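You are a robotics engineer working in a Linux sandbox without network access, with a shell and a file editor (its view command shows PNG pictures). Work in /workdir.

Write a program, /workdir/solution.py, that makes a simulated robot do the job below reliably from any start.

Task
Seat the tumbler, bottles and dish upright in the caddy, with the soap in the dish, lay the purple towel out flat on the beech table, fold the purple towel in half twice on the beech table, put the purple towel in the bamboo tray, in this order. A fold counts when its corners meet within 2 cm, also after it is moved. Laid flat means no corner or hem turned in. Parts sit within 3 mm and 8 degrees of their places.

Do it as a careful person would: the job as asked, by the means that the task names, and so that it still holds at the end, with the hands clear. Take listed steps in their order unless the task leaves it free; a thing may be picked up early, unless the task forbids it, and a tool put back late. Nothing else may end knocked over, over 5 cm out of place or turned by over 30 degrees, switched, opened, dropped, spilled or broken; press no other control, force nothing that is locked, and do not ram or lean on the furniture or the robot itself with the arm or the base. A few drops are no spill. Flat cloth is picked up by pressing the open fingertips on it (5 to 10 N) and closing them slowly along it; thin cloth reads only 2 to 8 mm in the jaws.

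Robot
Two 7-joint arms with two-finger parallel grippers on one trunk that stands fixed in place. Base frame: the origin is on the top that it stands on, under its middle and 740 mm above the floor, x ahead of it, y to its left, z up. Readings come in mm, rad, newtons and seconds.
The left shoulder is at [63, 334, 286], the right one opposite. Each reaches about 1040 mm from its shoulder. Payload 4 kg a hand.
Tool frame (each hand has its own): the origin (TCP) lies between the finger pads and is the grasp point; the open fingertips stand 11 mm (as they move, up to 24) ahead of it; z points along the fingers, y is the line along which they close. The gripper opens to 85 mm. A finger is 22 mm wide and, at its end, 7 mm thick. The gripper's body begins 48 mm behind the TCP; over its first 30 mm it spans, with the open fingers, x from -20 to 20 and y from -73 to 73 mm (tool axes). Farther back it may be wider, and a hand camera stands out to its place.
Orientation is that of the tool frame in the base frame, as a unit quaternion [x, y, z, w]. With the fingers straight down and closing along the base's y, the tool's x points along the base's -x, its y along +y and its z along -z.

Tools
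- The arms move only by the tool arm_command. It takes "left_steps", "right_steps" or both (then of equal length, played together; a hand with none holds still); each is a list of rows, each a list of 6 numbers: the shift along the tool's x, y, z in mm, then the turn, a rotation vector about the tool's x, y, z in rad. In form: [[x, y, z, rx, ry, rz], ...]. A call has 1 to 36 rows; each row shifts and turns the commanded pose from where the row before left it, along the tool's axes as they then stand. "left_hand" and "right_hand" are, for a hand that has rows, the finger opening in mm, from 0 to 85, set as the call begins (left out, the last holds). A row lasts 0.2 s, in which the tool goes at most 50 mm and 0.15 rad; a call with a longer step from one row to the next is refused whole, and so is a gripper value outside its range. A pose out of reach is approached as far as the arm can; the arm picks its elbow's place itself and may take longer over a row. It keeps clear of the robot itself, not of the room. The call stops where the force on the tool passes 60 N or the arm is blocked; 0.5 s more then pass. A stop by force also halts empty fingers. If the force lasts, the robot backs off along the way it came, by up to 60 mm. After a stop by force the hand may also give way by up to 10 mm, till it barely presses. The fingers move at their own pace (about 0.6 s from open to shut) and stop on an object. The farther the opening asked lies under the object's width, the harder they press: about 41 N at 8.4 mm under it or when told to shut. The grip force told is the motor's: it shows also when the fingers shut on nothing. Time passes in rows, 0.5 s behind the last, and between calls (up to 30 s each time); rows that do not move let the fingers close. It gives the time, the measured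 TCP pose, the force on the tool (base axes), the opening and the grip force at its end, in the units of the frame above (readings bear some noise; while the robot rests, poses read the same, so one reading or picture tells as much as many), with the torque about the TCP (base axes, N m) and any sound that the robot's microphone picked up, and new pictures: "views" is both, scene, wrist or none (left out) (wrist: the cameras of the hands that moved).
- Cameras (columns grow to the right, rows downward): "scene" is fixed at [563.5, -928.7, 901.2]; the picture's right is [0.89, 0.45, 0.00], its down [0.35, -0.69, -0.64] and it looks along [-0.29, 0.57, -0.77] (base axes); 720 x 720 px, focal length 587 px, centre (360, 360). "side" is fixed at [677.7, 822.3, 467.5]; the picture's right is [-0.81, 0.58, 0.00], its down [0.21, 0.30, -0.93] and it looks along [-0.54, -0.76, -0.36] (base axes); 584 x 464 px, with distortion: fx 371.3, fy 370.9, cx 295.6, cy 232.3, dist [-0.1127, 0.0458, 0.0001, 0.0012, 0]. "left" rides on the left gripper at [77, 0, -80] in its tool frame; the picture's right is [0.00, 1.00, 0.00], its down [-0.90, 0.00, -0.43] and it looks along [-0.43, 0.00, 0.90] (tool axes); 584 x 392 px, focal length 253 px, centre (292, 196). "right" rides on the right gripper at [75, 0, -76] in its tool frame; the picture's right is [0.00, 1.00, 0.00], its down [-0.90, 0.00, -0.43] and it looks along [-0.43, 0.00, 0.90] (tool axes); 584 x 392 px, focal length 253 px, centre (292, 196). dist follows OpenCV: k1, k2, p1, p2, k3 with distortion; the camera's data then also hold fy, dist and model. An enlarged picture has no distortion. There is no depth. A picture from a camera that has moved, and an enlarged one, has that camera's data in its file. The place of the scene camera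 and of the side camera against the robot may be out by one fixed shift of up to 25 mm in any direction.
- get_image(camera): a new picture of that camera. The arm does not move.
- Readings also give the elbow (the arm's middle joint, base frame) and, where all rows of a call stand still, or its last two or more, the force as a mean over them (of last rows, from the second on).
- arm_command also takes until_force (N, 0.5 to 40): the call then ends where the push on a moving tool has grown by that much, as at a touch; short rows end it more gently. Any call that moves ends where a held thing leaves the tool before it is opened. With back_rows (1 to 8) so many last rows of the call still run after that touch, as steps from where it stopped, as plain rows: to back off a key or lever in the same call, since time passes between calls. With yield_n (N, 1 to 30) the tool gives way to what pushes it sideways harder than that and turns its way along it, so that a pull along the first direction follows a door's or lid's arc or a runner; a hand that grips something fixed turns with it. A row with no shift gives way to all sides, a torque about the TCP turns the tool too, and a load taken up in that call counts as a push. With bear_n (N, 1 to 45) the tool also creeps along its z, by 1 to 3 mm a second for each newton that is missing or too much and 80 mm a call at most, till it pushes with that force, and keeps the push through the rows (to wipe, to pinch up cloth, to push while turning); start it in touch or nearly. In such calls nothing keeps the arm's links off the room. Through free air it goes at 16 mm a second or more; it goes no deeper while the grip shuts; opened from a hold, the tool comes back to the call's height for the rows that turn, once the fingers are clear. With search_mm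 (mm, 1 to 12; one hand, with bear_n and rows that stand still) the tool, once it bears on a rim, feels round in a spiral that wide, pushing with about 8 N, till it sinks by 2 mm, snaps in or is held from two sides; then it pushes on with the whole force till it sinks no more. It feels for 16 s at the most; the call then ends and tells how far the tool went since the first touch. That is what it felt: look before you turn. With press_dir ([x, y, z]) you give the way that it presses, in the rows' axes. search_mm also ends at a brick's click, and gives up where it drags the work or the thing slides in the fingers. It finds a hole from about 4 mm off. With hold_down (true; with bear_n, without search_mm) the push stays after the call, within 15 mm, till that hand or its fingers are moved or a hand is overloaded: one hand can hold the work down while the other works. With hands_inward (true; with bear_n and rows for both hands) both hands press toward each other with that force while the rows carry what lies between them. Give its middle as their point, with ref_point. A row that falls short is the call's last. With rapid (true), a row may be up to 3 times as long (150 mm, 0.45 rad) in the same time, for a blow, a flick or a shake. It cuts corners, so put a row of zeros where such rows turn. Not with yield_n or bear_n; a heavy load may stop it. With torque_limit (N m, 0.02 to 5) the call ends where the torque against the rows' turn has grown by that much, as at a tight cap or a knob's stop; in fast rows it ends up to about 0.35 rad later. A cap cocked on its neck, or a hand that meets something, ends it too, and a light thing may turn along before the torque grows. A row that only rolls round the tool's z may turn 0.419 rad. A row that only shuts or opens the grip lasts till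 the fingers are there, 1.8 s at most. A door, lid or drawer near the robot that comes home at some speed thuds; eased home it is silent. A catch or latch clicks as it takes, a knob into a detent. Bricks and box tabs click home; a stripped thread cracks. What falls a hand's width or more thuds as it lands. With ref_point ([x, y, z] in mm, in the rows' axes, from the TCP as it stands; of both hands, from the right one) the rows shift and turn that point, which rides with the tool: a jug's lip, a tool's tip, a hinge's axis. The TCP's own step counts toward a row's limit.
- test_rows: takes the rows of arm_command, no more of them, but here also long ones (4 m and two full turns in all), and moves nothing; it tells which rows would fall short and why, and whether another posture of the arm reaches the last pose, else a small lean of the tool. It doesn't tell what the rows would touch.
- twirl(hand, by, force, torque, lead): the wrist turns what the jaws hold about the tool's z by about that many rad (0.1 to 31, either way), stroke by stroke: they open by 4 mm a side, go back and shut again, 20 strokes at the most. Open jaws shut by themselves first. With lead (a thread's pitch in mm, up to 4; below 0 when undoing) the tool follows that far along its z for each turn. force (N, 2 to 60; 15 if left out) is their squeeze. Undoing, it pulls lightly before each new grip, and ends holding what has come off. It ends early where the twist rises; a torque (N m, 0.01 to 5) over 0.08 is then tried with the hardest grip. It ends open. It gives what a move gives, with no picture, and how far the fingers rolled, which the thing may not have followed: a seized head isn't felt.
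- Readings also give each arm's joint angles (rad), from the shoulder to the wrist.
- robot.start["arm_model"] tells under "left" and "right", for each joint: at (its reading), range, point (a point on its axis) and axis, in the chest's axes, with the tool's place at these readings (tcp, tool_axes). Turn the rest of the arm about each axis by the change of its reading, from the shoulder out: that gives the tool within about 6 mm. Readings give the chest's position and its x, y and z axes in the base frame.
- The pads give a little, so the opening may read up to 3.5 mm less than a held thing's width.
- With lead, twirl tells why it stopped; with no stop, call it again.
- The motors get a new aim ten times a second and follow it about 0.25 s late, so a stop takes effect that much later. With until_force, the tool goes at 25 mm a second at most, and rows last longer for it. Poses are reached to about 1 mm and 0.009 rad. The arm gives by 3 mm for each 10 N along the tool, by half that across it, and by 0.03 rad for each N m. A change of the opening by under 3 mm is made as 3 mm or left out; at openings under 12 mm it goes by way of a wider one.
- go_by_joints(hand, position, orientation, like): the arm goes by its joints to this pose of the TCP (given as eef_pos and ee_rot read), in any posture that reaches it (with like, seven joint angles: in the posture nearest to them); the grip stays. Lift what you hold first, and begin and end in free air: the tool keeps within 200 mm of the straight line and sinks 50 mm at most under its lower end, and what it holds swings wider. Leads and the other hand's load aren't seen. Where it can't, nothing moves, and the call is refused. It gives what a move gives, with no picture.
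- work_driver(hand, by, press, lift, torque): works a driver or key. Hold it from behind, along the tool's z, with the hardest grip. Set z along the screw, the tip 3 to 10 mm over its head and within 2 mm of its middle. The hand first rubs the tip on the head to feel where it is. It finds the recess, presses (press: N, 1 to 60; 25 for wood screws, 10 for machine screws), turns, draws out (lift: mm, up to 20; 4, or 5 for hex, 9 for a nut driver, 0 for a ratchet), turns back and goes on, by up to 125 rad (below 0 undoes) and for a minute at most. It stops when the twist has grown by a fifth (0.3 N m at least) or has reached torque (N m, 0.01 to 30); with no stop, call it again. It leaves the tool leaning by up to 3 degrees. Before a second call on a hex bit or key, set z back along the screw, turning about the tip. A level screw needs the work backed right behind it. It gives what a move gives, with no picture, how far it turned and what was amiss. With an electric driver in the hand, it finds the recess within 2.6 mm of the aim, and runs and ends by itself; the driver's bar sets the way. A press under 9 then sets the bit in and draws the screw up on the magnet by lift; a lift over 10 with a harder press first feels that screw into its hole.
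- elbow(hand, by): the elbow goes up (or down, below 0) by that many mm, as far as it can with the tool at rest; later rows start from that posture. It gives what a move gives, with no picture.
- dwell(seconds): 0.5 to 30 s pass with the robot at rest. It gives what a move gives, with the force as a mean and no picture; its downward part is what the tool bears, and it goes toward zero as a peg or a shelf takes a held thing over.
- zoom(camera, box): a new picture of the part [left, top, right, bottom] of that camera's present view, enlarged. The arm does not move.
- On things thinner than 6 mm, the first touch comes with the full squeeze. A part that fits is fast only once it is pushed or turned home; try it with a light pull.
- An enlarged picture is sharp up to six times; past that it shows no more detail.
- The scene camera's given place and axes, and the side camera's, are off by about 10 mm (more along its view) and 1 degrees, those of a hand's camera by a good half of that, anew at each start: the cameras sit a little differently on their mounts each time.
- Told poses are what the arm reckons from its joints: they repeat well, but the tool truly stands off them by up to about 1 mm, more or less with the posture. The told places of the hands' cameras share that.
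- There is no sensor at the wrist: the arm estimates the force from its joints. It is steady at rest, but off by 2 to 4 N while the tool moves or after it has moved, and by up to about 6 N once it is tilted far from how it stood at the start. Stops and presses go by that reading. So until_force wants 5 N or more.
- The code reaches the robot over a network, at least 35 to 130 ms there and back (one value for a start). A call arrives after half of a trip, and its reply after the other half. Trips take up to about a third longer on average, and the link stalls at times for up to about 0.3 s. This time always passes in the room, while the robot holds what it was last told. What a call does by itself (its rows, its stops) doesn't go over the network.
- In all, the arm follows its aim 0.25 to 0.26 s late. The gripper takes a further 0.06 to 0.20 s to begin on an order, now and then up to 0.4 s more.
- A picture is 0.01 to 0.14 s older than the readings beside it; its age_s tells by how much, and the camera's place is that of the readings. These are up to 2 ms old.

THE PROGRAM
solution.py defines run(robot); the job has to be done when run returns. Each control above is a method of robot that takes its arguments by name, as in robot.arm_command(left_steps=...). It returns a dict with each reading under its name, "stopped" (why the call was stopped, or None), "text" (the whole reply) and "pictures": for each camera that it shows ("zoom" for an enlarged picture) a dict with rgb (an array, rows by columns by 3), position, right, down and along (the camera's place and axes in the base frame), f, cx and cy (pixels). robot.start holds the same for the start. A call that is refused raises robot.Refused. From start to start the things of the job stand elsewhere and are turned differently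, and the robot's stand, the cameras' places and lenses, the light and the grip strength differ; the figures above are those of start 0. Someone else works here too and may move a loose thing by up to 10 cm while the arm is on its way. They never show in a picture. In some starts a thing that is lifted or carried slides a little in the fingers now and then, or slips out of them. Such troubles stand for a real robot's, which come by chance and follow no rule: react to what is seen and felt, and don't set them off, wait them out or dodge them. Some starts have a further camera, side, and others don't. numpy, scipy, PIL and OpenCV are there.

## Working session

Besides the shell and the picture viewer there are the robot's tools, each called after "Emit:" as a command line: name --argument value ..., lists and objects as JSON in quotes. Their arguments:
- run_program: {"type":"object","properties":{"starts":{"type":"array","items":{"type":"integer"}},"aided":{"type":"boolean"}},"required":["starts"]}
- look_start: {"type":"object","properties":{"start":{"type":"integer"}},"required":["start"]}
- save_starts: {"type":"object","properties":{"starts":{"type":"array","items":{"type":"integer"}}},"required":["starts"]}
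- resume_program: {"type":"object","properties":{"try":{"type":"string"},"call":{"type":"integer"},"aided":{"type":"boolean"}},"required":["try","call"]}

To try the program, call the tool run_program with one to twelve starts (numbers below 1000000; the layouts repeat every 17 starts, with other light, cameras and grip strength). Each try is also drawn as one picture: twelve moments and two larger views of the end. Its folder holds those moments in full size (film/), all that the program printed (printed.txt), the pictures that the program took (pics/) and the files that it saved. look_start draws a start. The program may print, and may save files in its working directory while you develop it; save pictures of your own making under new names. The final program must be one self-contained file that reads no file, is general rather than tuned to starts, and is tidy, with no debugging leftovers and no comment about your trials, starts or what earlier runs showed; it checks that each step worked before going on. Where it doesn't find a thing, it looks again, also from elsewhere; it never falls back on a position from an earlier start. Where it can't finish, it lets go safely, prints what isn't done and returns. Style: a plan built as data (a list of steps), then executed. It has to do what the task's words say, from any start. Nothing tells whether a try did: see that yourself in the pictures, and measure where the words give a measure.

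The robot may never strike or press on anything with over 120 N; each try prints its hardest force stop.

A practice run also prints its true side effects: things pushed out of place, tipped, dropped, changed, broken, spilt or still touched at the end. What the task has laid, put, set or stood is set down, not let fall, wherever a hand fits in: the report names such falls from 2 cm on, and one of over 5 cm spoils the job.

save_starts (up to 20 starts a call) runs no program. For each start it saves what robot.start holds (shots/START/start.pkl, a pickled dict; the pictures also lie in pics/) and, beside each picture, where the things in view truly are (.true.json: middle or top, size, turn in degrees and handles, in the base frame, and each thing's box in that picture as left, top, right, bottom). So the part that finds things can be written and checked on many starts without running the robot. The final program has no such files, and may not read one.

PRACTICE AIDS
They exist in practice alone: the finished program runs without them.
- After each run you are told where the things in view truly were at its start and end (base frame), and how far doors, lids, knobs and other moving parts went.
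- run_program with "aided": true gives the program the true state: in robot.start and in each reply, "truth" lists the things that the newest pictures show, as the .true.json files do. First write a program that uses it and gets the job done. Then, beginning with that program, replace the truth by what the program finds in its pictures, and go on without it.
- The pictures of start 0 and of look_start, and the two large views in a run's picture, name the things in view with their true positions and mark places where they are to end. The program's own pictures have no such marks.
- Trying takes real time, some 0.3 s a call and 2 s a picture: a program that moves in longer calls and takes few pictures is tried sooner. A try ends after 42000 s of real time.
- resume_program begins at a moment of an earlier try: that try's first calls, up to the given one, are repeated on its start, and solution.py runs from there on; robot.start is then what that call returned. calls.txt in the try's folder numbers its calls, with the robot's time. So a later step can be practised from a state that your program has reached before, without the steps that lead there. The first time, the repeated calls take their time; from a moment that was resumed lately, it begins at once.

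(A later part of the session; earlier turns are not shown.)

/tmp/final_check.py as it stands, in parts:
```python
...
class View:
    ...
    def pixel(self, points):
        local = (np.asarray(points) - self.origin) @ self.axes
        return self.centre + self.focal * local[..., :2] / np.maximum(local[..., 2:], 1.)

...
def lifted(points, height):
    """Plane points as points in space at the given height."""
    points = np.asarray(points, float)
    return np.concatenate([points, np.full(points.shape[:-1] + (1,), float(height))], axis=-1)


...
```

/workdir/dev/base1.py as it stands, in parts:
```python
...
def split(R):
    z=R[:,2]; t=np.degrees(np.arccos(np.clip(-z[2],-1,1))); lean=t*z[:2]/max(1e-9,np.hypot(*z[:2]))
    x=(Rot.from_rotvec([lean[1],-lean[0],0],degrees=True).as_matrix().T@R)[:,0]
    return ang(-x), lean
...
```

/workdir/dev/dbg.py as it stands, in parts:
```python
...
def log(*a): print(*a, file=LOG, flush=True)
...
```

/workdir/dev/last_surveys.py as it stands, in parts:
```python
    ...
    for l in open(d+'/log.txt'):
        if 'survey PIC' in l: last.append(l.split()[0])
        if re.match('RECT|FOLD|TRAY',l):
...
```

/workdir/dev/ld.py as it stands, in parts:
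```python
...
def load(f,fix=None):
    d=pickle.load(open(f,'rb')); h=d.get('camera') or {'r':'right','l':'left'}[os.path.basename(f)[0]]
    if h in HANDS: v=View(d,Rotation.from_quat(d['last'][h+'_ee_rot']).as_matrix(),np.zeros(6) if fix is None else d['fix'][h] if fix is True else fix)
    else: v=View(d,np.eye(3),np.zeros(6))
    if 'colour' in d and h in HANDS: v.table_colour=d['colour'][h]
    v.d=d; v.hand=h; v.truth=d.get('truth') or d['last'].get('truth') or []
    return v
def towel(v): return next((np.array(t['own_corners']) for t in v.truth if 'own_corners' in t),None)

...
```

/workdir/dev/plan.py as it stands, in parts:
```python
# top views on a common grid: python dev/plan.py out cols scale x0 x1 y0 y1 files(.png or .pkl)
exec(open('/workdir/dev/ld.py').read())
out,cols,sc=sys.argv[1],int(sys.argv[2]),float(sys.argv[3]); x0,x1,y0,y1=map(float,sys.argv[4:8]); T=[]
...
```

```bash
cd /workdir/runs; cat > /tmp/ov.py <<'EOF'
# overview of a run: steps, tips, troubles, checks
import sys,re
for run in sys.argv[1:]:
    print('==',run); out=[]
    for l in open(run+'/log.txt'):
        l=l.strip()
        if l.startswith('STEP'): print(' '.join(out)); out=[l]
        elif l.startswith('TIP'): out.append(l.split()[1][0]+l.split()[2])
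        elif l.startswith('RECT'): m=re.search(r'RECT (\w+) .*array\(\[(.*?)\]\)\) (\d+) \((\[\[.*\]\]), ([\d.]+)',l); out.append('-> '+(' '.join(m.groups()).replace(', ',',') if m else l[:60])+' '+l.split('#')[0][:0])
        elif l[:4] in('FOLD','TRAY'): out.append(re.sub(r'np.float64\((\d+\.\d)\d*\)',r'\1',l).replace(', ',','))
        elif 'TROUBLE' in l: out.append(l)
    print(' '.join(out))
EOF
python3 /tmp/ov.py 023_*
```

```text
== 023_start23

STEP flat 32 36.0 r484 l467 r504 l562 -> False 492. ,288.2 117922 [[562,64,3],[69,74,4],[85,-212,16],[529,-70,8]] 0.82 
STEP flat 184 36.0 -> False 452.4,267.4 103529 [[599,42,-76],[172,86,5],[153,-158,34],[609,-90,-36]] 0.73 
STEP flat 216 36.0 -> False 414.6,278.8 102862 [[170,61,3],[598,76,-79],[595,-159,-91],[253,-84,3]] 0.74 
STEP flat 245 36.0 r466 l430 r492 l481 r496 l490 # TROUBLE no two opposite corners were caught -> False 146. ,408.7 37951 [[383,78,9],[325,-301,3],[409,-237,25],[312,-14,6]] 0.25 
STEP flat 418 36.0 r516 l557 -> False 496.5,298.4 142334 [[74,87,3],[552,82,3],[541,-214,3],[53,-199,3]] 0.98 
STEP flat 526 36.0 -> False 441.9,299.1 127026 [[150,67,3],[601,89,-55],[600,-200,-69],[168,-229,3]] 0.9 
STEP flat 560 36.0 -> True 500.2,299.5 147745 [[63,90,3],[559,88,4],[557,-208,8],[64,-205,3]] 1.0 
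STEP fold 1 576 36.0 FOLD1 False ([[284,102,3],[273,83,7],[295,-203,9],[277,-190,3]],0.51) [22,22,305] {0: 24.2} -> False 252.7,312.1 75963 [[284,102,3],[273,83,7],[295,-203,9],[277,-190,3]] 0.51 
STEP flat 613 36.0 -> False 263.1,312.  61402 [[616,118,-14],[596,82,-114],[600,-211,-71],[348,69,3]] 0.45 
== 023_start24

STEP flat 32 36.0 r483 l559 -> False 496.3,298.1 142376 [[542,-221,3],[56,-208,3],[69,76,3],[552,78,3]] 0.98 
STEP flat 141 36.0 -> False 436.1,298.8 125828 [[595,-213,-71],[167,-235,3],[153,60,3],[607,74,-56]] 0.89 
STEP flat 177 36.0 -> True 501.4,297.9 146937 [[560,-215,3],[64,-208,3],[66,86,3],[559,77,9]] 1.0 
STEP fold 1 194 36.0 FOLD1 True ([[287,-219,10],[288,-207,3],[289,88,3],[286,71,9]],0.52) [12,17,307] {0: 3.7,3: 18.8}
STEP fold 2 236 36.0 FOLD2 False ([[292,-194,9],[294,-187,3],[293,-175,26],[293,-194,17]],0.27) [7,19,19] {0: 19.8}
STEP tray 271 36.0 # TROUBLE stopped in row 3 (right hand): the held thing left the tool; the commanded pose is now the measured one TRAY False ([[278,198,15],[278,200,9],[274,219,29],[279,197,24]],0.24) [2,23,21] {0: 24.1} -> False 261.6,159.9 36188 [[278,198,15],[278,200,9],[274,219,29],[279,197,24]] 0.24 
STEP flat 324 48.0 r457 l563 -> False 503.2,298.9 133315 [[30,-174,29],[425,-181,3],[551,44,4],[63,80,6]] 0.91 
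STEP flat 436 48.0 -> False 438.5,293.9 123141 [[163,-251,4],[568,-201,5],[603,37,-77],[171,40,8]] 0.86 
STEP flat 477 48.0 -> False 502.2,296.7 144302 [[62,-204,4],[501,-170,3],[565,66,7],[72,85,7]] 0.99 
STEP flat 494 48.0 -> False 421.6,298.4 122971 [[171,-235,4],[583,-232,-74],[604,55,-72],[168,61,9]] 0.88 
STEP flat 524 48.0 -> True 503.4,297.9 146944 [[65,-208,4],[558,-221,3],[561,74,6],[67,87,8]] 1.0 
STEP fold 1 541 48.0 FOLD1 True ([[285,-204,4],[288,-210,13],[290,82,9],[287,93,3]],0.52) [7,11,303] {0: 7.9,3: 8.7}
STEP fold 2 584 48.0 FOLD2 True ([[291,-174,3],[295,-181,10],[288,-184,16],[292,-168,26]],0.27) [8,16,13] {0: 16.4}
STEP tray 619 48.0 TRAY True ([[281,192,10],[288,190,16],[280,190,22],[282,203,30]],0.23) [7,13,14] {0: 12.9}
== 023_start25

STEP flat 32 48.0 r481 l552 -> False 503.9,296.6 139845 [[505,-250,8],[18,-192,3],[79,88,3],[548,43,3]] 0.97 
STEP flat 141 48.0 -> False 433.9,298.2 124954 [[600,-207,-71],[170,-236,3],[153,62,3],[607,79,-59]] 0.89 
STEP flat 175 48.0 -> True 500.5,297.5 146918 [[558,-215,8],[64,-216,3],[64,82,3],[560,78,8]] 1.0 
STEP fold 1 192 48.0 FOLD1 True ([[291,-249,11],[290,-240,3],[297,56,3],[290,44,7]],0.51) [9,14,305] {0: 1.1,3: 15.2} -> False 250.5,312.9 75266 [[291,-249,11],[290,-240,3],[297,56,3],[290,44,7]] 0.51 
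STEP flat 233 48.0 -> False 434.4,302.9 124344 [[560,-214,15],[182,-206,3],[186,92,3],[572,82,15]] 0.87 
STEP flat 263 48.0 -> False 444.9,305.1 129260 [[439,-234,9],[62,-207,3],[93,86,3],[473,57,10]] 0.88 
STEP flat 280 48.0 -> False 365.4,298.1 105034 [[600,-201,-141],[236,-228,3],[223,68,3],[596,89,-132]] 0.75 
STEP flat 314 48.0 -> False 503.7,297.1 146018 [[554,-243,3],[62,-210,3],[88,83,3],[583,51,3]] 1.0 
STEP flat 333 48.0 r471 l556 -> False 480.8,301.  108766 [[77,-221,10],[507,-38,9],[552,56,3],[108,58,3]] 0.74 
STEP flat 440 48.0 r507 l433 r394 l452 r484 l485 # TROUBLE no two opposite corners were caught -> False 159.2,364.6 42980 [[410,-16,27],[380,-289,9],[330,-298,3],[396,-1,4]] 0.29 
STEP flat 607 48.0 r436 l433 r562 l561 # TROUBLE no corner lies next to the held one -> False 216.5,559.7 60379 [[525,256,57],[352,25,8],[393,-268,4],[336,173,9]] 0.42 
== 023_start26

STEP flat 32 48.0 r483 l557 -> False 500.2,294.  140780 [[523,-162,3],[56,-202,3],[69,84,3],[549,92,4]] 0.97 
STEP flat 142 48.0 -> False 439.6,297.8 125821 [[584,-214,-69],[169,-251,3],[149,45,3],[607,72,-53]] 0.9 
STEP flat 176 48.0 -> True 500.5,297.9 146751 [[560,-212,3],[65,-207,3],[66,88,3],[561,82,9]] 1.0 
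STEP fold 1 193 48.0 FOLD1 True ([[271,-196,10],[275,-190,3],[287,102,3],[281,94,7]],0.51) [7,10,298] {0: 2.0,3: 11.7}
STEP fold 2 238 48.0 FOLD2 False ([[276,-174,11],[281,-171,3],[281,-155,27],[273,-176,20]],0.27) [6,22,20] {0: 22.4}
STEP tray 272 48.0 TRAY False ([[252,238,16],[257,237,9],[256,252,31],[250,236,25]],0.19) [5,17,15] {} -> False 265.1,123.4 29504 [[252,238,16],[257,237,9],[256,252,31],[250,236,25]] 0.19 
STEP flat 316 36.0 r243 l254 r357 l244 r289 l551 -> False 501.7,297.  141277 [[567,-181,3],[71,-198,9],[79,87,3],[547,117,3]] 0.97 
STEP flat 557 36.0 -> False 439.6,299.  125699 [[594,-203,-70],[165,-222,7],[149,76,8],[606,88,-53]] 0.9 
STEP flat 594 36.0 -> True 503.3,298.2 147405 [[562,-212,6],[64,-209,7],[65,88,8],[561,83,7]] 1.0 
STEP fold 1 611 36.0 FOLD1 False ([[296,-223,11],[289,-210,3],[286,88,5],[284,66,12]],0.52) [15,22,311] {0: 18.2,3: 22.8}
== 023_start27

STEP flat 33 36.0 r486 l557 -> False 500.7,297.4 141401 [[538,-202,3],[53,-199,3],[78,87,3],[549,91,4]] 0.98 
STEP flat 147 36.0 -> False 439.5,299.1 126694 [[593,-205,-71],[170,-239,3],[150,57,3],[608,87,-52]] 0.9 
STEP flat 179 36.0 -> True 500.4,298.5 147660 [[560,-208,3],[65,-208,3],[65,88,3],[560,87,10]] 1.0 
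STEP fold 1 197 36.0 FOLD1 False ([[286,-209,10],[289,-199,3],[291,96,3],[288,77,9]],0.52) [10,19,305] {0: 3.7,3: 20.9} -> False 248.2,311.6 75136 [[286,-209,10],[289,-199,3],[291,96,3],[288,77,9]] 0.52 
STEP flat 238 36.0 -> False 249.5,320.1 61162 [[557,-208,19],[376,86,3],[559,102,16],[566,83,33]] 0.43 
STEP flat 267 36.0 r543 l394 r501 l560 -> False 495.2,274.8 106607 [[67,74,3],[550,82,4],[519,-15,8],[99,-173,46]] 0.73 
STEP flat 413 36.0 r346 l472 r552 # TROUBLE the cloth slipped out -> False 161.5,319.3 36421 [[264,-60,3],[456,103,3],[309,69,3],[343,-148,38]] 0.26 
STEP flat 538 36.0 r428 l482 r496 l573 -> False 494.1,300.  142519 [[82,-206,10],[566,-187,12],[551,110,3],[69,79,4]] 0.98 
== 023_start28

STEP flat 33 36.0 r482 l556 -> False 500.3,296.6 141436 [[539,-199,3],[53,-199,3],[73,86,3],[547,93,3]] 0.98 
STEP flat 148 36.0 -> False 442.7,298.5 126613 [[594,-205,-72],[169,-240,3],[148,56,3],[607,86,-50]] 0.9 
STEP flat 179 36.0 -> True 499.9,298.4 147125 [[561,-207,3],[65,-207,3],[65,89,3],[560,87,8]] 1.0 
STEP fold 1 195 36.0 FOLD1 False ([[295,-208,10],[293,-198,3],[285,98,3],[282,81,11]],0.51) [10,17,306] {0: 4.0,3: 19.3}
STEP fold 2 236 36.0 FOLD2 True ([[298,-186,8],[295,-176,3],[294,-173,24],[294,-187,17]],0.27) [10,14,14] {0: 14.0}
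STEP tray 270 36.0 TRAY True ([[263,211,15],[260,213,9],[259,226,31],[262,209,23]],0.23) [4,17,16] {0: 18.2} -> False 261.4,144.1 35454 [[263,211,15],[260,213,9],[259,226,31],[262,209,23]] 0.23 
STEP flat 321 48.0 r449 l412 r421 l553 # TROUBLE no corner lies next to the held one -> False 241.8,558.4 74713 [[372,-209,22],[330,249,9],[576,318,3],[532,15,3]] 0.52 
STEP flat 468 48.0 r386 l550 # TROUBLE no corner lies next to the held one -> False 237.8,540.4 68615 [[345,242,9],[408,-210,12],[444,51,14],[595,294,10]] 0.47 
STEP flat 567 48.0 r517 l558 -> False 494.9,298.3 142492 [[72,85,3],[557,79,4],[542,-219,3],[58,-200,3]] 0.98 
```

```bash
cd /workdir/runs; for r in 023_start24 023_start26 023_start28; do ls $r | grep -E "png" | grep -E "put_in|in_tray|corners_meet|take_carry|put_in_take" | tr '\n' ' '; echo; done; cat > /tmp/pi3.py <<'EOF'
import sys,re,numpy as np
np.set_printoptions(precision=0,suppress=True,linewidth=200)
get=lambda l: np.array(eval(re.search(r'\(\[\[.*\]\]',l).group(0)[1:]),float)
for run in sys.argv[1:]:
  L=open(run+'/log.txt').read().split('\n')
  for i in [k for k,l in enumerate(L) if l.startswith('FOLD2')]:
    c=get(L[i]); order=np.argsort(c[:,2]); 
    a,b=order[:2]; mate={0:1,1:0,2:3,3:2}; order=[a,mate[a]]+[k for k in range(4) if k not in (a,mate[a])]
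    f1=get([l for l in L[:i] if l.startswith('FOLD1')][-1]); order[2:]=sorted(order[2:],key=lambda k:-f1[k,2])
    print('==',run,L[i+1])
    for l in L[i:]:
        m=re.search(r'L(\[.*?\])w([\d.]+)F\d+ R(\[.*?\])w([\d.]+)',l)
        if m and ('pinch' in l or 'put_in' in l and 'find' not in l and 'park' not in l and 'rise' not in l) and '[[' in l:
            c=get(l)[order]; Lp,R=np.array(eval(m.group(1)),float),np.array(eval(m.group(3)),float)
            u=(Lp-R)[:2]; u/=np.linalg.norm(u); u*=np.sign(u[0]); v=np.array([-u[1],u[0]]); G=min((Lp,R),key=lambda p:np.linalg.norm(p-c[0]))
            print(l.split()[0][:18].ljust(18),'w',m.group(2),m.group(4),'G',G,'behind',-(c[:,:2]-G[:2])@v,'x',(c[:,:2]-G[:2])@u,'z',c[:,2], 'STOP'*('STOP' in l))
        if l[:4]=='TRAY' or l.startswith('STEP flat'): break
EOF
python3 /tmp/pi3.py 023_*
```

```text
100_<genexpr>_corners_meet.png 102_<genexpr>_corners_meet.png 121_is_quartered_corners_meet.png 124_put_in_find_tray.png 126_put_in_find_tray.png 134_put_in_side.png 149_is_in_tray_corners_meet.png 252_<genexpr>_corners_meet.png 254_<genexpr>_corners_meet.png 273_is_quartered_corners_meet.png 276_put_in_find_tray.png 278_put_in_find_tray.png 286_put_in_side.png 295_is_in_tray_corners_meet.png 
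099_<genexpr>_corners_meet.png 101_<genexpr>_corners_meet.png 120_is_quartered_corners_meet.png 123_put_in_find_tray.png 125_put_in_find_tray.png 133_put_in_side.png 308_<genexpr>_corners_meet.png 310_<genexpr>_corners_meet.png 
100_<genexpr>_corners_meet.png 102_<genexpr>_corners_meet.png 121_is_quartered_corners_meet.png 124_put_in_find_tray.png 126_put_in_find_tray.png 134_put_in_side.png 143_is_in_tray_corners_meet.png 
== 023_start24 STEP tray 271 36.0
128_take_pinch     w 80.4 80.4 G [325. -90.  40.] behind [ 97. 104. 104.  85.] x [-31. -33. -32. -32.] z [ 3.  9. 17. 26.] 
129_take_pinch     w 80.4 80.4 G [325. -91.  30.] behind [ 97. 103. 103.  83.] x [-32. -34. -33. -32.] z [ 3.  9. 18. 27.] 
130_take_pinch     w 20.8 22.4 G [ 328. -125.   35.] behind [68. 74. 73. 47.] x [-32. -34. -33. -32.] z [ 3. 10. 20. 34.] 
131_put_in_take    w 19.2 17.2 G [313. 196. 118.] behind [41. 45. 53. 37.] x [-38. -37. -36. -41.] z [34. 39. 47. 67.] 
133_act_put_in     w 19.2 17.2 G [318. 268.  52.] behind [65. 67. 68. 47.] x [-38. -37. -38. -42.] z [ 9. 15. 23. 27.] 
135_act_put_in     w 19.2 17.2 G [319. 268.  51.] behind [65. 67. 68. 46.] x [-39. -38. -39. -42.] z [ 9. 15. 24. 30.] 
136_act_put_in     w 41.2 40.8 G [318. 279.  43.] behind [79. 81. 82. 55.] x [-39. -38. -37. -41.] z [ 9. 15. 24. 38.] 
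137_act_put_in     w 61.6 61.2 G [318. 289.  35.] behind [91. 93. 94. 66.] x [-37. -36. -36. -39.] z [ 9. 15. 25. 38.] 
138_act_put_in     w 82.8 82.0 G [318. 298.  28.] behind [97. 99. 99. 73.] x [-37. -36. -36. -38.] z [ 9. 15. 25. 36.] 
== 023_start24 STEP tray 619 48.0
280_take_pinch     w 80.4 80.4 G [326. -81.  38.] behind [ 94. 101. 104.  88.] x [-32. -28. -35. -31.] z [ 3. 10. 16. 26.] 
281_take_pinch     w 80.4 80.4 G [326. -81.  29.] behind [ 94. 101. 104.  87.] x [-33. -29. -36. -32.] z [ 4. 10. 16. 27.] 
282_take_pinch     w 26.4 27.6 G [ 327. -127.   34.] behind [66. 72. 75. 58.] x [-30. -26. -33. -29.] z [ 5. 12. 19. 30.] 
283_put_in_take    w 18.4 16.8 G [314. 197. 116.] behind [50. 54. 58. 48.] x [-32. -26. -35. -35.] z [30. 35. 42. 56.] 
285_act_put_in     w 18.4 16.8 G [317. 268.  47.] behind [75. 77. 78. 61.] x [-32. -25. -33. -31.] z [10. 16. 23. 34.] 
287_act_put_in     w 18.4 16.8 G [318. 269.  43.] behind [75. 77. 77. 56.] x [-33. -26. -34. -29.] z [10. 17. 24. 40.] 
288_act_put_in     w 41.2 40.8 G [317. 280.  39.] behind [88. 90. 90. 71.] x [-32. -25. -33. -29.] z [10. 17. 24. 38.] 
289_act_put_in     w 61.6 61.2 G [317. 290.  35.] behind [ 98. 101. 101.  81.] x [-32. -24. -32. -28.] z [10. 17. 24. 38.] 
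290_act_put_in     w 82.4 82.8 G [317. 298.  27.] behind [105. 108. 107.  88.] x [-32. -25. -33. -28.] z [10. 17. 24. 38.] 
== 023_start26 STEP tray 272 48.0
127_take_pinch     w 80.0 80.4 G [316. -75.  39.] behind [ 96. 100. 102.  81.] x [-33. -38. -41. -34.] z [ 3. 11. 20. 27.] 
128_take_pinch     w 80.0 80.4 G [316. -75.  34.] behind [ 96. 100. 102.  80.] x [-33. -38. -41. -33.] z [ 3. 11. 20. 28.] 
129_take_pinch     w 22.0 22.4 G [ 318. -123.   35.] behind [61. 65. 64. 48.] x [-31. -36. -39. -26.] z [ 3. 12. 23. 25.] 
130_put_in_take    w 18.0 16.8 G [292. 225. 121.] behind [38. 35. 40. 41.] x [-35. -41. -43. -36.] z [39. 48. 51. 79.] 
132_act_put_in     w 18.0 16.8 G [298. 295.  52.] behind [60. 60. 61. 45.] x [-34. -40. -42. -34.] z [ 9. 17. 26. 29.] 
134_act_put_in     w 18.0 16.8 G [299. 295.  52.] behind [59. 59. 60. 44.] x [-35. -41. -42. -35.] z [ 9. 17. 27. 30.] 
135_act_put_in     w 40.4 40.4 G [296. 306.  42.] behind [70. 70. 71. 55.] x [-34. -39. -41. -34.] z [ 9. 16. 28. 27.] 
136_act_put_in     w 61.6 61.2 G [296. 316.  36.] behind [80. 80. 81. 65.] x [-32. -38. -39. -32.] z [ 9. 16. 27. 26.] 
137_act_put_in     w 82.0 81.6 G [297. 325.  29.] behind [89. 89. 89. 73.] x [-34. -39. -40. -33.] z [ 9. 16. 28. 26.] 
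== 023_start28 STEP tray 270 36.0
128_take_pinch     w 80.4 80.4 G [327. -81.  41.] behind [ 94. 104. 105.  91.] x [-34. -31. -35. -35.] z [ 3.  8. 17. 24.] 
129_take_pinch     w 80.4 80.4 G [327. -82.  32.] behind [ 94. 104. 104.  90.] x [-35. -32. -35. -36.] z [ 3.  8. 18. 28.] 
130_take_pinch     w 19.6 19.2 G [ 330. -117.   34.] behind [69. 77. 77. 56.] x [-32. -30. -33. -29.] z [ 3.  9. 20. 36.] 
131_put_in_take    w 18.8 16.3 G [297. 223. 120.] behind [45. 48. 58. 55.] x [-39. -37. -39. -36.] z [33. 38. 45. 70.] 
133_act_put_in     w 18.8 16.3 G [295. 293.  51.] behind [72. 74. 77. 60.] x [-38. -36. -37. -37.] z [ 9. 14. 23. 31.] 
135_act_put_in     w 18.4 16.3 G [296. 293.  50.] behind [71. 74. 76. 58.] x [-39. -36. -38. -38.] z [ 9. 14. 23. 32.] 
136_act_put_in     w 40.8 40.8 G [294. 303.  40.] behind [84. 87. 89. 67.] x [-39. -36. -38. -38.] z [ 9. 15. 24. 35.] 
137_act_put_in     w 60.8 60.8 G [294. 314.  34.] behind [ 95.  98. 100.  78.] x [-38. -36. -37. -37.] z [ 9. 15. 24. 36.] 
138_act_put_in     w 81.1 82.3 G [294. 322.  28.] behind [104. 108. 110.  87.] x [-39. -37. -38. -38.] z [ 9. 15. 24. 35.] 
```

```bash
cd /workdir/runs; ls 023_start26 | grep png | sed -n '/^12[0-9]\|^13[0-9]\|^14[0-9]/p' | tr '\n' ' '; ls 023_start24 | grep png | sed -n '/^14[0-9]\|^29[0-9]/p' | tr '\n' ' '; ls 023_start28 | grep png | sed -n '/^14[0-9]/p' | tr '\n' ' '; cat ../dev/crop.py
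```

```text
120_is_quartered_corners_meet.png 123_put_in_find_tray.png 125_put_in_find_tray.png 131_take_side.png 133_put_in_side.png 140_outline_survey.png 148_take_tip_sight.png 140_NOTE_scene.png 147_outline_survey.png 149_is_in_tray_corners_meet.png 293_outline_survey.png 295_is_in_tray_corners_meet.png 141_outline_survey.png 143_is_in_tray_corners_meet.png import sys, cv2, numpy as np
# crop.py out cols size files... : crops round the purple part, contrast stretched
out, cols, S = sys.argv[1], int(sys.argv[2]), int(sys.argv[3])
ims=[]
for f in sys.argv[4:]:
    im=cv2.imread(f); l=np.log(cv2.GaussianBlur(im,(0,0),0.8).astype(np.float32)+8)
    m=((l[...,0]+l[...,2]-2*l[...,1]>0.35)&(l[...,0]>l[...,2])).astype(np.uint8)
    m=cv2.morphologyEx(m,cv2.MORPH_OPEN,np.ones((5,5),np.uint8))
    ys,xs=np.nonzero(m)
    if len(ys)<10: ys,xs=np.array([0,im.shape[0]-1]),np.array([0,im.shape[1]-1])
    cx,cy=(xs.min()+xs.max())/2,(ys.min()+ys.max())/2; r=max(np.ptp(xs),np.ptp(ys))/2*1.12+8
    k=S/(2*r); M=np.array([[k,0,S/2-k*cx],[0,k,S/2-k*cy]])
    c=cv2.warpAffine(im,M,(S,S),flags=cv2.INTER_CUBIC)
    g=np.percentile(im[m>0].max(1),99.5) if m.any() else 255
    c=np.clip(c*(235./g),0,255).astype(np.uint8)
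    cv2.putText(c,'/'.join(f.split('/')[-2:])[:-4],(3,14),0,0.5,(0,255,255),1); ims.append(c)
rows=(len(ims)+cols-1)//cols
W=np.zeros((rows*S,cols*S,3),np.uint8)
for k,i in enumerate(ims): W[k//cols*S:k//cols*S+S,k%cols*S:k%cols*S+S]=i
cv2.imwrite(out,W)
```

```bash
cd /workdir/runs; python3 ../dev/crop.py /tmp/a.png 4 380 023_start24/{147_outline_survey,293_outline_survey}.png 023_start26/140_outline_survey.png 023_start28/141_outline_survey.png 023_start24/{149,295}_is_in_tray_corners_meet.png 023_start26/133_put_in_side.png 023_start28/143_is_in_tray_corners_meet.png
```

```text
(no output)
```

View /tmp/a.png

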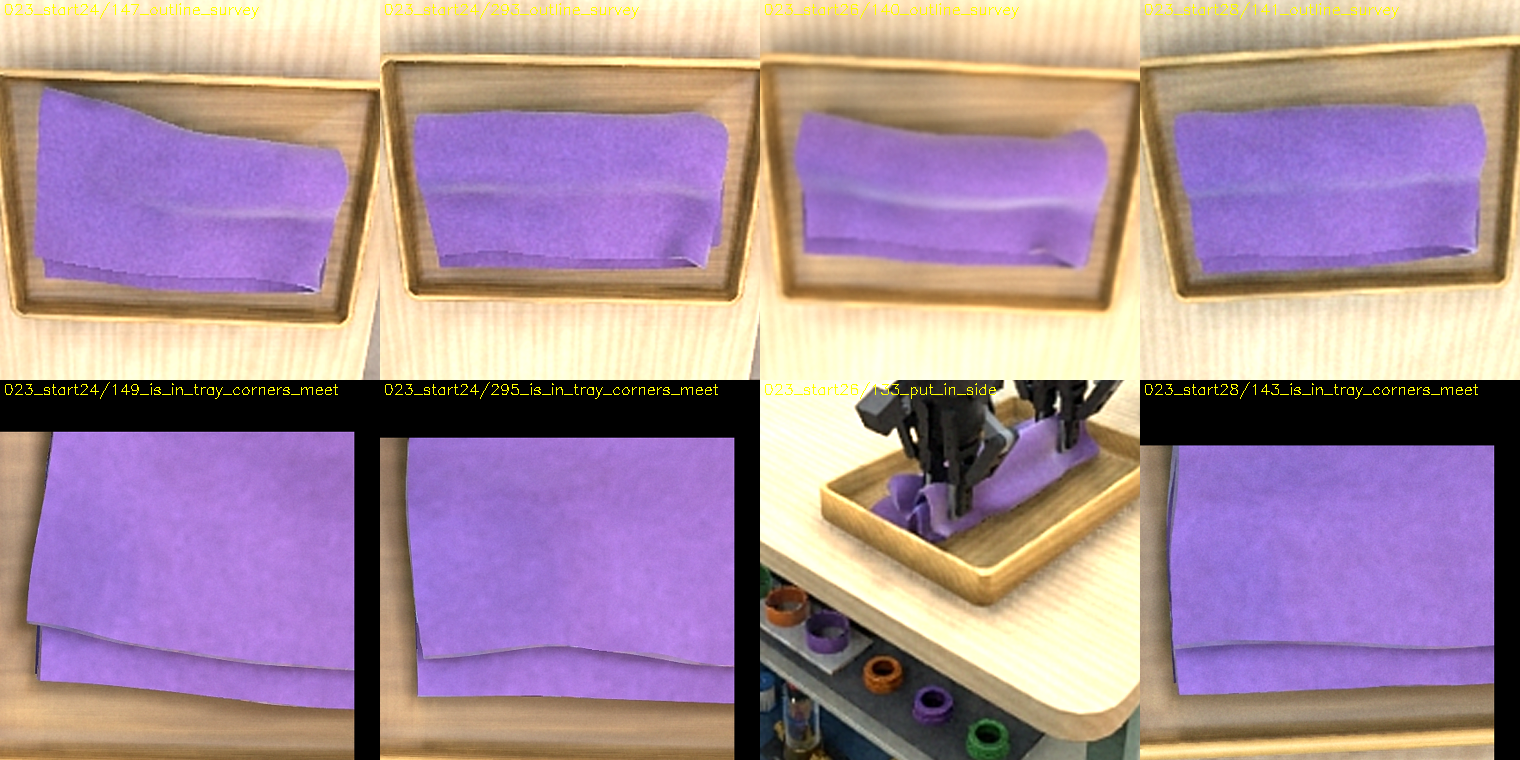

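```bash
cd /workdir/runs; cat > /tmp/f1.py <<'EOF'
# fold 1 in the frame of the far (rear) edge: hands and top corners
import sys,re,numpy as np
np.set_printoptions(precision=0,suppress=True,linewidth=220)
get=lambda l: np.array(eval(re.search(r'\(\[\[.*\]\]',l).group(0)[1:]),float)
def hands(l):
    g=re.search(r'L(\[.*?\])w([\d.]+)F\d+ R(\[.*?\])w([\d.]+)',l)
    return (np.array(eval(g.group(3)),float),np.array(eval(g.group(1)),float),g.group(4),g.group(2)) if g else None
f=lambda v:'(%3.0f,%3.0f)'%tuple(v[:2])
for run in sys.argv[1:]:
  L=open(run+'/log.txt').read().split('\n')
  for i in [k for k,l in enumerate(L) if l.startswith('FOLD1')]:
    r=[k for k,l in enumerate(L[:i]) if l.startswith('RECT')][-1]; c0=get(L[r]); m=c0.mean(0)
    o=np.argsort(np.arctan2(c0[:,1]-m[1],c0[:,0]-m[0])); c0=c0[o]
    S=[l for l in L[r:i] if '[[' in l and hands(l) and re.search(r'pinch|_take |fold_over |brush_open |brus',l.split(' t')[0]+' ')]
    P=[l for l in S if 'pinch' in l]; R,Lf,_,_=hands(P[0]); _,_,wr,wl=hands(P[-1])
    s=f"{run[2:]:10} z{c0[1,2]:2.0f},{c0[2,2]:2.0f} W{c0[2,1]-c0[1,1]:.0f}/{c0[3,1]-c0[0,1]:.0f} grip {f(R-c0[1])}{f(Lf-c0[2])} w{wr},{wl}".ljust(72)
    pl=[l for l in S if re.search(r'fold_over t',l)][-1]; R,Lf,_,_=hands(pl); c=get(pl)[o]
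    s+=f" place {f(R-c[0])}{f(Lf-c[3])} cor {f(c[1]-c[0])}{f(c[2]-c[3])}"
    B=[l for l in S if 'brush_open t' in l]; c=get(B[1])[o]; s+=f" open {f(c[1]-c[0])}{f(c[2]-c[3])}"
    c=get(L[i])[o]; s+=f" end {f(c[1]-c[0])}{f(c[2]-c[3])}"
    print(s)
EOF
python3 /tmp/f1.py 022_start{17,19,20,22} 023_*
```

```text
2_start17  z 3, 9 W294/295 grip (-22, 19)(-22,-14) w13.0,6.5             place ( 64,  6)( 48,-20) cor ( 66,-11)( 49,-12) open ( 70,-12)( 13,-17) end ( -5, -6)( -9,-12)
2_start19  z 9,10 W295/298 grip (-20, 15)(-19,-15) w4.8,3.2              place ( 61,  3)( 54,-28) cor ( 62, -8)( 54,-27) open ( 73,-13)( 85,-20) end (  5,-10)(-20,-21)
2_start20  z 3, 6 W293/296 grip (-19, 14)(-21,-15) w7.6,5.2              place ( 58,  7)( 50,-23) cor ( 61, -7)( 51,-13) open (  5, -5)( -5, -8) end (  5, -5)( -6, -9)
2_start22  z 9, 3 W297/294 grip (-17, 14)(-18,-16) w2.7,4.7              place ( 62, 16)( 47,-15) cor ( 63, 27)( 48, -6) open ( 96, 19)( 46, -3) end (-10, 10)( -2, -6)
2_start22  z 9, 3 W297/294 grip (-17, 14)(-18,-16) w8.6,9.0              place (207, 69)( 20, -4) cor ( -8,  8)(  0,  0) open ( 96, 19)( 46, -3) end ( -9,  8)( -1,-26)
3_start23  z 8, 4 W296/295 grip (-17, 14)(-22,-16) w3.2,12.1             place ( 56,  2)( 56,-24) cor ( 56, -2)( 58, -9) open ( 18,-12)(-11,-19) end ( 18,-13)(-11,-19)
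3_start24  z 3, 9 W292/294 grip (-20, 19)(-20,-11) w6.0,7.2              place ( 58,  6)( 54,-21) cor ( 59,-14)( 56,-12) open ( -1,-12)( -3,-17) end ( -1,-12)( -3,-17)
3_start24  z 3, 6 W295/295 grip (-17, 19)(-20,-18) w7.2,6.0              place ( 54,  4)( 56,-26) cor ( 55, -9)( 57,-21) open (  3, -6)(  2,-11) end (  3, -6)(  3,-11)
3_start25  z 8, 8 W293/298 grip (-21, 14)(-22,-16) w6.1,6.7              place ( 58,  4)( 53,-24) cor ( 60, -5)( 56,-19) open ( 38, -4)(  3,-21) end (  1, -9)( -7,-12)
3_start26  z 3, 9 W294/295 grip (-18, 14)(-21,-18) w4.8,6.4              place ( 56, -1)( 58,-25) cor ( 57,-14)( 60,-12) open ( -4, -6)( -6, -8) end ( -4, -6)( -6, -8)
3_start26  z 6, 7 W295/297 grip (-20, 18)(-23,-14) w6.0,6.4              place ( 60,  7)( 55,-24) cor ( 62, -7)( 57,-18) open (  7,-13)( -2,-21) end (  7,-13)( -2,-22)
3_start27  z 3,10 W295/296 grip (-20, 12)(-20,-16) w6.0,6.5              place ( 54,  2)( 55,-23) cor ( 57,-13)( 57,-18) open ( 56,-12)( 32,-25) end ( -3,-10)( -3,-19)
3_start28  z 3, 8 W294/296 grip (-20, 15)(-22,-17) w6.0,8.4              place ( 57,  7)( 59,-22) cor ( 59, -5)( 61,-13) open (  2,-10)( -3,-17) end (  2,-10)( -3,-17)
```

```bash
cd /workdir/runs; python3 - <<'EOF'
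exec(open('/workdir/dev/ld.py').read())
import re
ims=[]
for run in sorted(glob.glob('023_start*')):
    L=open(run+'/log.txt').read().split('\n')
    for i in [k for k,l in enumerate(L) if l.startswith('FOLD1')]:
        f=[l for l in L[:i] if 'survey PIC' in l][-1].split()[0]
        v=load(f'{run}/{f}.pkl',True); c=towel(v); m=np.array([410,c[:,1].mean()])
        g=np.stack(np.meshgrid(np.arange(-185,185,1.),np.arange(-160,160,1.)),-1); P=lifted(np.stack([m[0]-g[...,1],m[1]-g[...,0]],-1),8)
        im=cv2.remap(v.rgb,v.pixel(P).astype(np.float32),None,cv2.INTER_CUBIC).astype(float)
        gr=im.mean(2); md=np.median(gr[100:220,100:270]); im=np.clip((gr/md-1)*500+140,0,255).astype(np.uint8); im=cv2.cvtColor(im,8)
        for q in c: cv2.circle(im,(int(185+m[1]-q[1]),int(160+m[0]-q[0])),2,(0,0,255),-1)
        cv2.putText(im,run[4:]+' '+f[:3],(3,14),0,.5,(0,0,255)); ims.append(im)
cv2.imwrite('/tmp/a.png',np.vstack([np.hstack(ims[:4]),np.hstack(ims[4:8])]))
EOF
```

```text
(no output)
```

View /tmp/a.png

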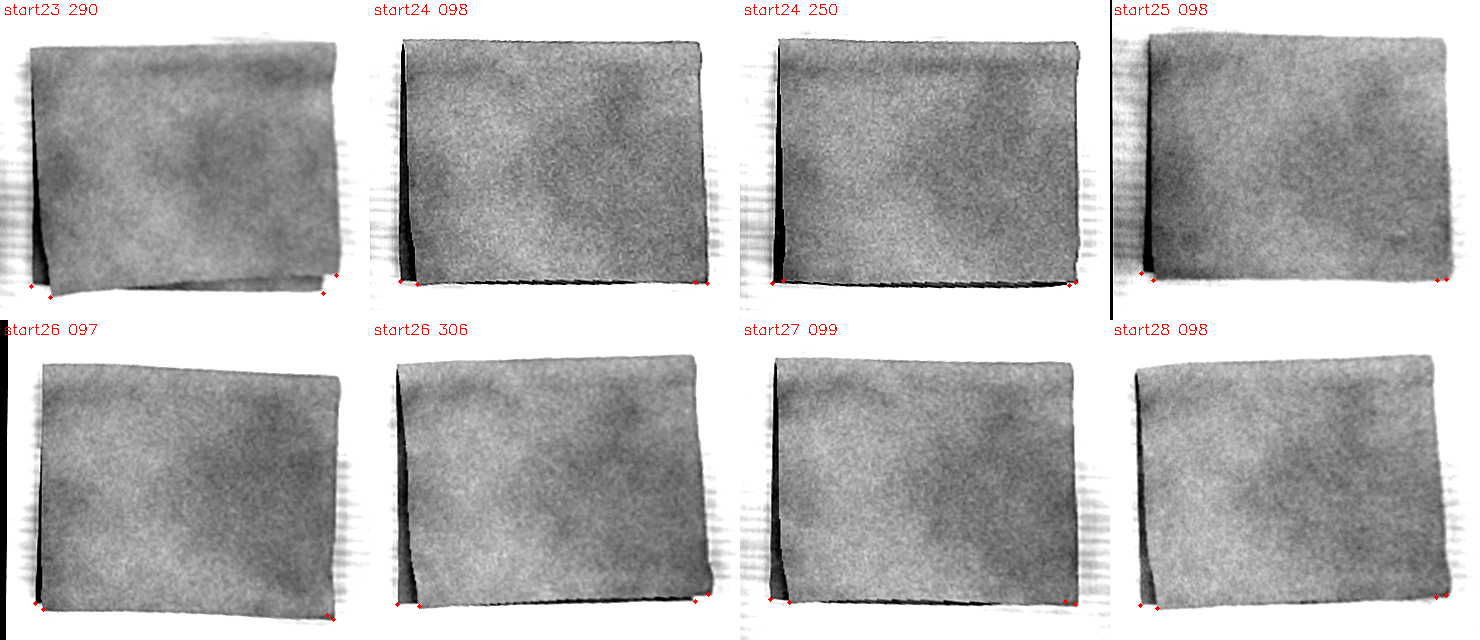

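```bash
cd /workdir/runs; for r in 23 25 27; do echo == $r; awk '/^FOLD1/{f=1} f&&/unfold|take_pinch|drape/{print} f&&/^RECT/{n++} n>=2{exit}' 023_start$r/log.txt | cut -c1-170; done; awk '/^FOLD1/{f=1} f&&/^RECT|edges|^STEP/{print}' 023_start25/log.txt | cut -c1-230 | head -22; grep -n "oblong" 023_start25/log.txt
```

```text
== 23
294_take_pinch t621 L[330, 78, 28]w50.8F6 R[329, -189, 28]w50.3F5 ([[284,102,3],[273,83,11],[296,-203,4],[278,-190,3]],0.51)  
295_take_pinch t622 L[330, 78, 27]w51.2F9 R[329, -189, 27]w50.8F8 ([[284,102,3],[274,83,12],[296,-203,3],[278,-190,3]],0.51)  
296_take_pinch t628 L[331, 77, 31]w6.8F10 R[331, -188, 30]w6.8F9 ([[309,103,3],[295,84,12],[316,-203,3],[297,-190,3]],0.47)  
297_drape_take t632 L[117, 73, 480]w5.6F2 R[115, -192, 481]w6.0F1 ([[95,104,448],[94,81,426],[104,-205,444],[119,73,187]],0.15)  
298_g_drape t638 L[592, 74, 39]w5.3F6 R[591, -192, 36]w6.0F3 ([[584,97,30],[569,75,32],[579,-206,3],[348,69,3]],0.47)  
299_drape_release t640 L[619, 74, 35]w70.7F3 R[621, -191, 35]w70.0F2 ([[577,101,31],[561,69,33],[631,-202,-56],[348,69,3]],0.49)  
== 25
104_take_pinch t241 L[343, 34, 27]w50.6F8 R[340, -236, 27]w50.6F7 ([[291,-248,8],[290,-240,3],[296,56,2],[290,44,10]],0.51)  
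105_take_pinch t242 L[343, 33, 27]w50.9F9 R[340, -236, 27]w50.9F9 ([[291,-248,8],[290,-240,3],[297,55,2],[290,44,10]],0.51)  
106_take_pinch t244 L[343, 32, 30]w4.5F7 R[341, -235, 30]w4.5F8 ([[310,-250,8],[309,-241,3],[317,57,2],[308,42,11]],0.45)  
107_drape_take t249 L[115, 65, 480]w4.5F1 R[115, -202, 480]w4.5F2 ([[99,-218,428],[116,-213,36],[101,75,32],[104,75,421]],0.1)  
108_g_drape t254 L[591, 66, 36]w4.5F2 R[591, -198, 36]w4.5F2 ([[571,-215,20],[182,-207,3],[186,91,3],[559,76,9]],0.85)  
109_drape_release t256 L[620, 67, 35]w70.4F1 R[620, -198, 35]w70.1F1 ([[560,-214,15],[182,-206,3],[186,92,3],[572,82,15]],0.87)  
== 27
105_take_pinch t246 L[339, 74, 27]w50.8F7 R[335, -193, 28]w50.5F6 ([[285,-209,9],[289,-199,2],[291,96,3],[288,77,9]],0.52)  
106_take_pinch t247 L[339, 74, 27]w50.8F9 R[336, -193, 27]w50.8F10 ([[285,-209,9],[289,-199,2],[291,96,3],[289,77,9]],0.52)  
107_take_pinch t250 L[341, 73, 31]w8.8F10 R[337, -192, 30]w5.2F9 ([[306,-210,10],[309,-200,2],[306,94,3],[307,75,9]],0.45)  
108_drape_take t254 L[117, 69, 481]w8.8F2 R[115, -195, 482]w4.8F2 ([[95,-212,430],[60,67,234],[110,94,418],[94,73,427]],0.14)  
109_g_drape t260 L[593, 74, 38]w8.5F5 R[591, -191, 35]w4.8F3 ([[570,-210,21],[377,86,3],[559,96,14],[560,73,21]],0.42)  
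110_drape_release t262 L[621, 74, 36]w70.8F1 R[619, -191, 33]w70.8F3 ([[555,-208,19],[376,86,3],[554,97,15],[554,75,26]],0.43)  
RECT False (array([ 413.2, -102.4]), array([ 1., -0.]), array([250.5, 312.9])) 75266 ([[291, -249, 11], [290, -240, 3], [297, 56, 3], [290, 44, 7]], 0.51)
STEP flat 233 48.0
   # edges
RECT False (array([399. , -64.6]), array([ 1., -0.]), array([434.4, 302.9])) 124344 ([[560, -214, 15], [182, -206, 3], [186, 92, 3], [572, 82, 15]], 0.87)
STEP flat 263 48.0
   # edges ([188.0, 91.0], [183.0, -209.0], np.True_) ([188.0, 91.0], [183.0, -209.0], np.True_) ([614.0, -216.0], [604.0, 21.0], False) ([605.0, -158.0], [613.0, 80.0], False)
RECT False (array([297.6, -77.7]), array([ 1. , -0.1]), array([444.9, 305.1])) 129260 ([[439, -234, 9], [62, -207, 3], [93, 86, 3], [473, 57, 10]], 0.88)
STEP flat 280 48.0
   # edges ([94.0, 86.0], [62.0, -210.0], np.True_) ([94.0, 86.0], [62.0, -210.0], np.True_) ([496.0, -249.0], [533.0, 54.0], np.True_) ([496.0, -249.0], [533.0, 54.0], np.True_)
RECT False (array([409.7, -71.9]), array([1. , 0.1]), array([365.4, 298.1])) 105034 ([[600, -201, -141], [236, -228, 3], [223, 68, 3], [596, 89, -132]], 0.75)
STEP flat 314 48.0
   # edges ([224.0, 67.0], [238.0, -230.0], np.True_) ([224.0, 67.0], [238.0, -230.0], np.True_) ([588.0, -211.0], [585.0, 86.0], np.True_) ([588.0, -211.0], [585.0, 86.0], np.True_)
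RECT False (array([323.4, -79.7]), array([ 1. , -0.1]), array([503.7, 297.1])) 146018 ([[554, -243, 3], [62, -210, 3], [88, 83, 3], [583, 51, 3]], 1.0)
STEP flat 333 48.0
   # edges ([89.0, 82.0], [63.0, -213.0], np.True_) ([89.0, 82.0], [63.0, -213.0], np.True_) ([555.0, -243.0], [582.0, 51.0], np.True_) ([555.0, -243.0], [582.0, 51.0], np.True_)
RECT False (array([311. , -87.3]), array([ 1., -0.]), array([480.8, 301. ])) 108766 ([[77, -221, 10], [507, -38, 9], [552, 56, 3], [108, 58, 3]], 0.74)
STEP flat 440 48.0
   # edges ([91.0, 67.0], [74.0, -224.0], False)
RECT False (array([ 349.9, -179.2]), array([ 1., -0.]), array([159.2, 364.6])) 42980 ([[410, -16, 27], [380, -289, 9], [330, -298, 3], [396, -1, 4]], 0.29)
STEP flat 607 48.0
   # edges
RECT False (array([437.8,  13.8]), array([ 1., -0.]), array([216.5, 559.7])) 60379 ([[525, 256, 57], [352, 25, 8], [393, -268, 4], [336, 173, 9]], 0.42)
69:   # oblong [497.8 292.5 479.2 283.7] [-44.5] 4.63 [6.3 2.2 6.4 3. ]
94:   # oblong [498.4 295.9 498.2 293.9] [2.8] 2.34 [3.3 3.6 1.7 2.9]
116:   # oblong [243.6 295.4 246.6 308.7] [-8.] 6.43 [5.3 2.  3.7 8. ]
172:   # oblong [497.1 295.1 497.  293.3] [-17.1] 3.84 [2.4 5.  6.  0.7]
221:   # oblong [210.7 378.7 803.3 377.9] [-42.3] 60.99 [  1.6  -1.9 178.  163.5]
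```

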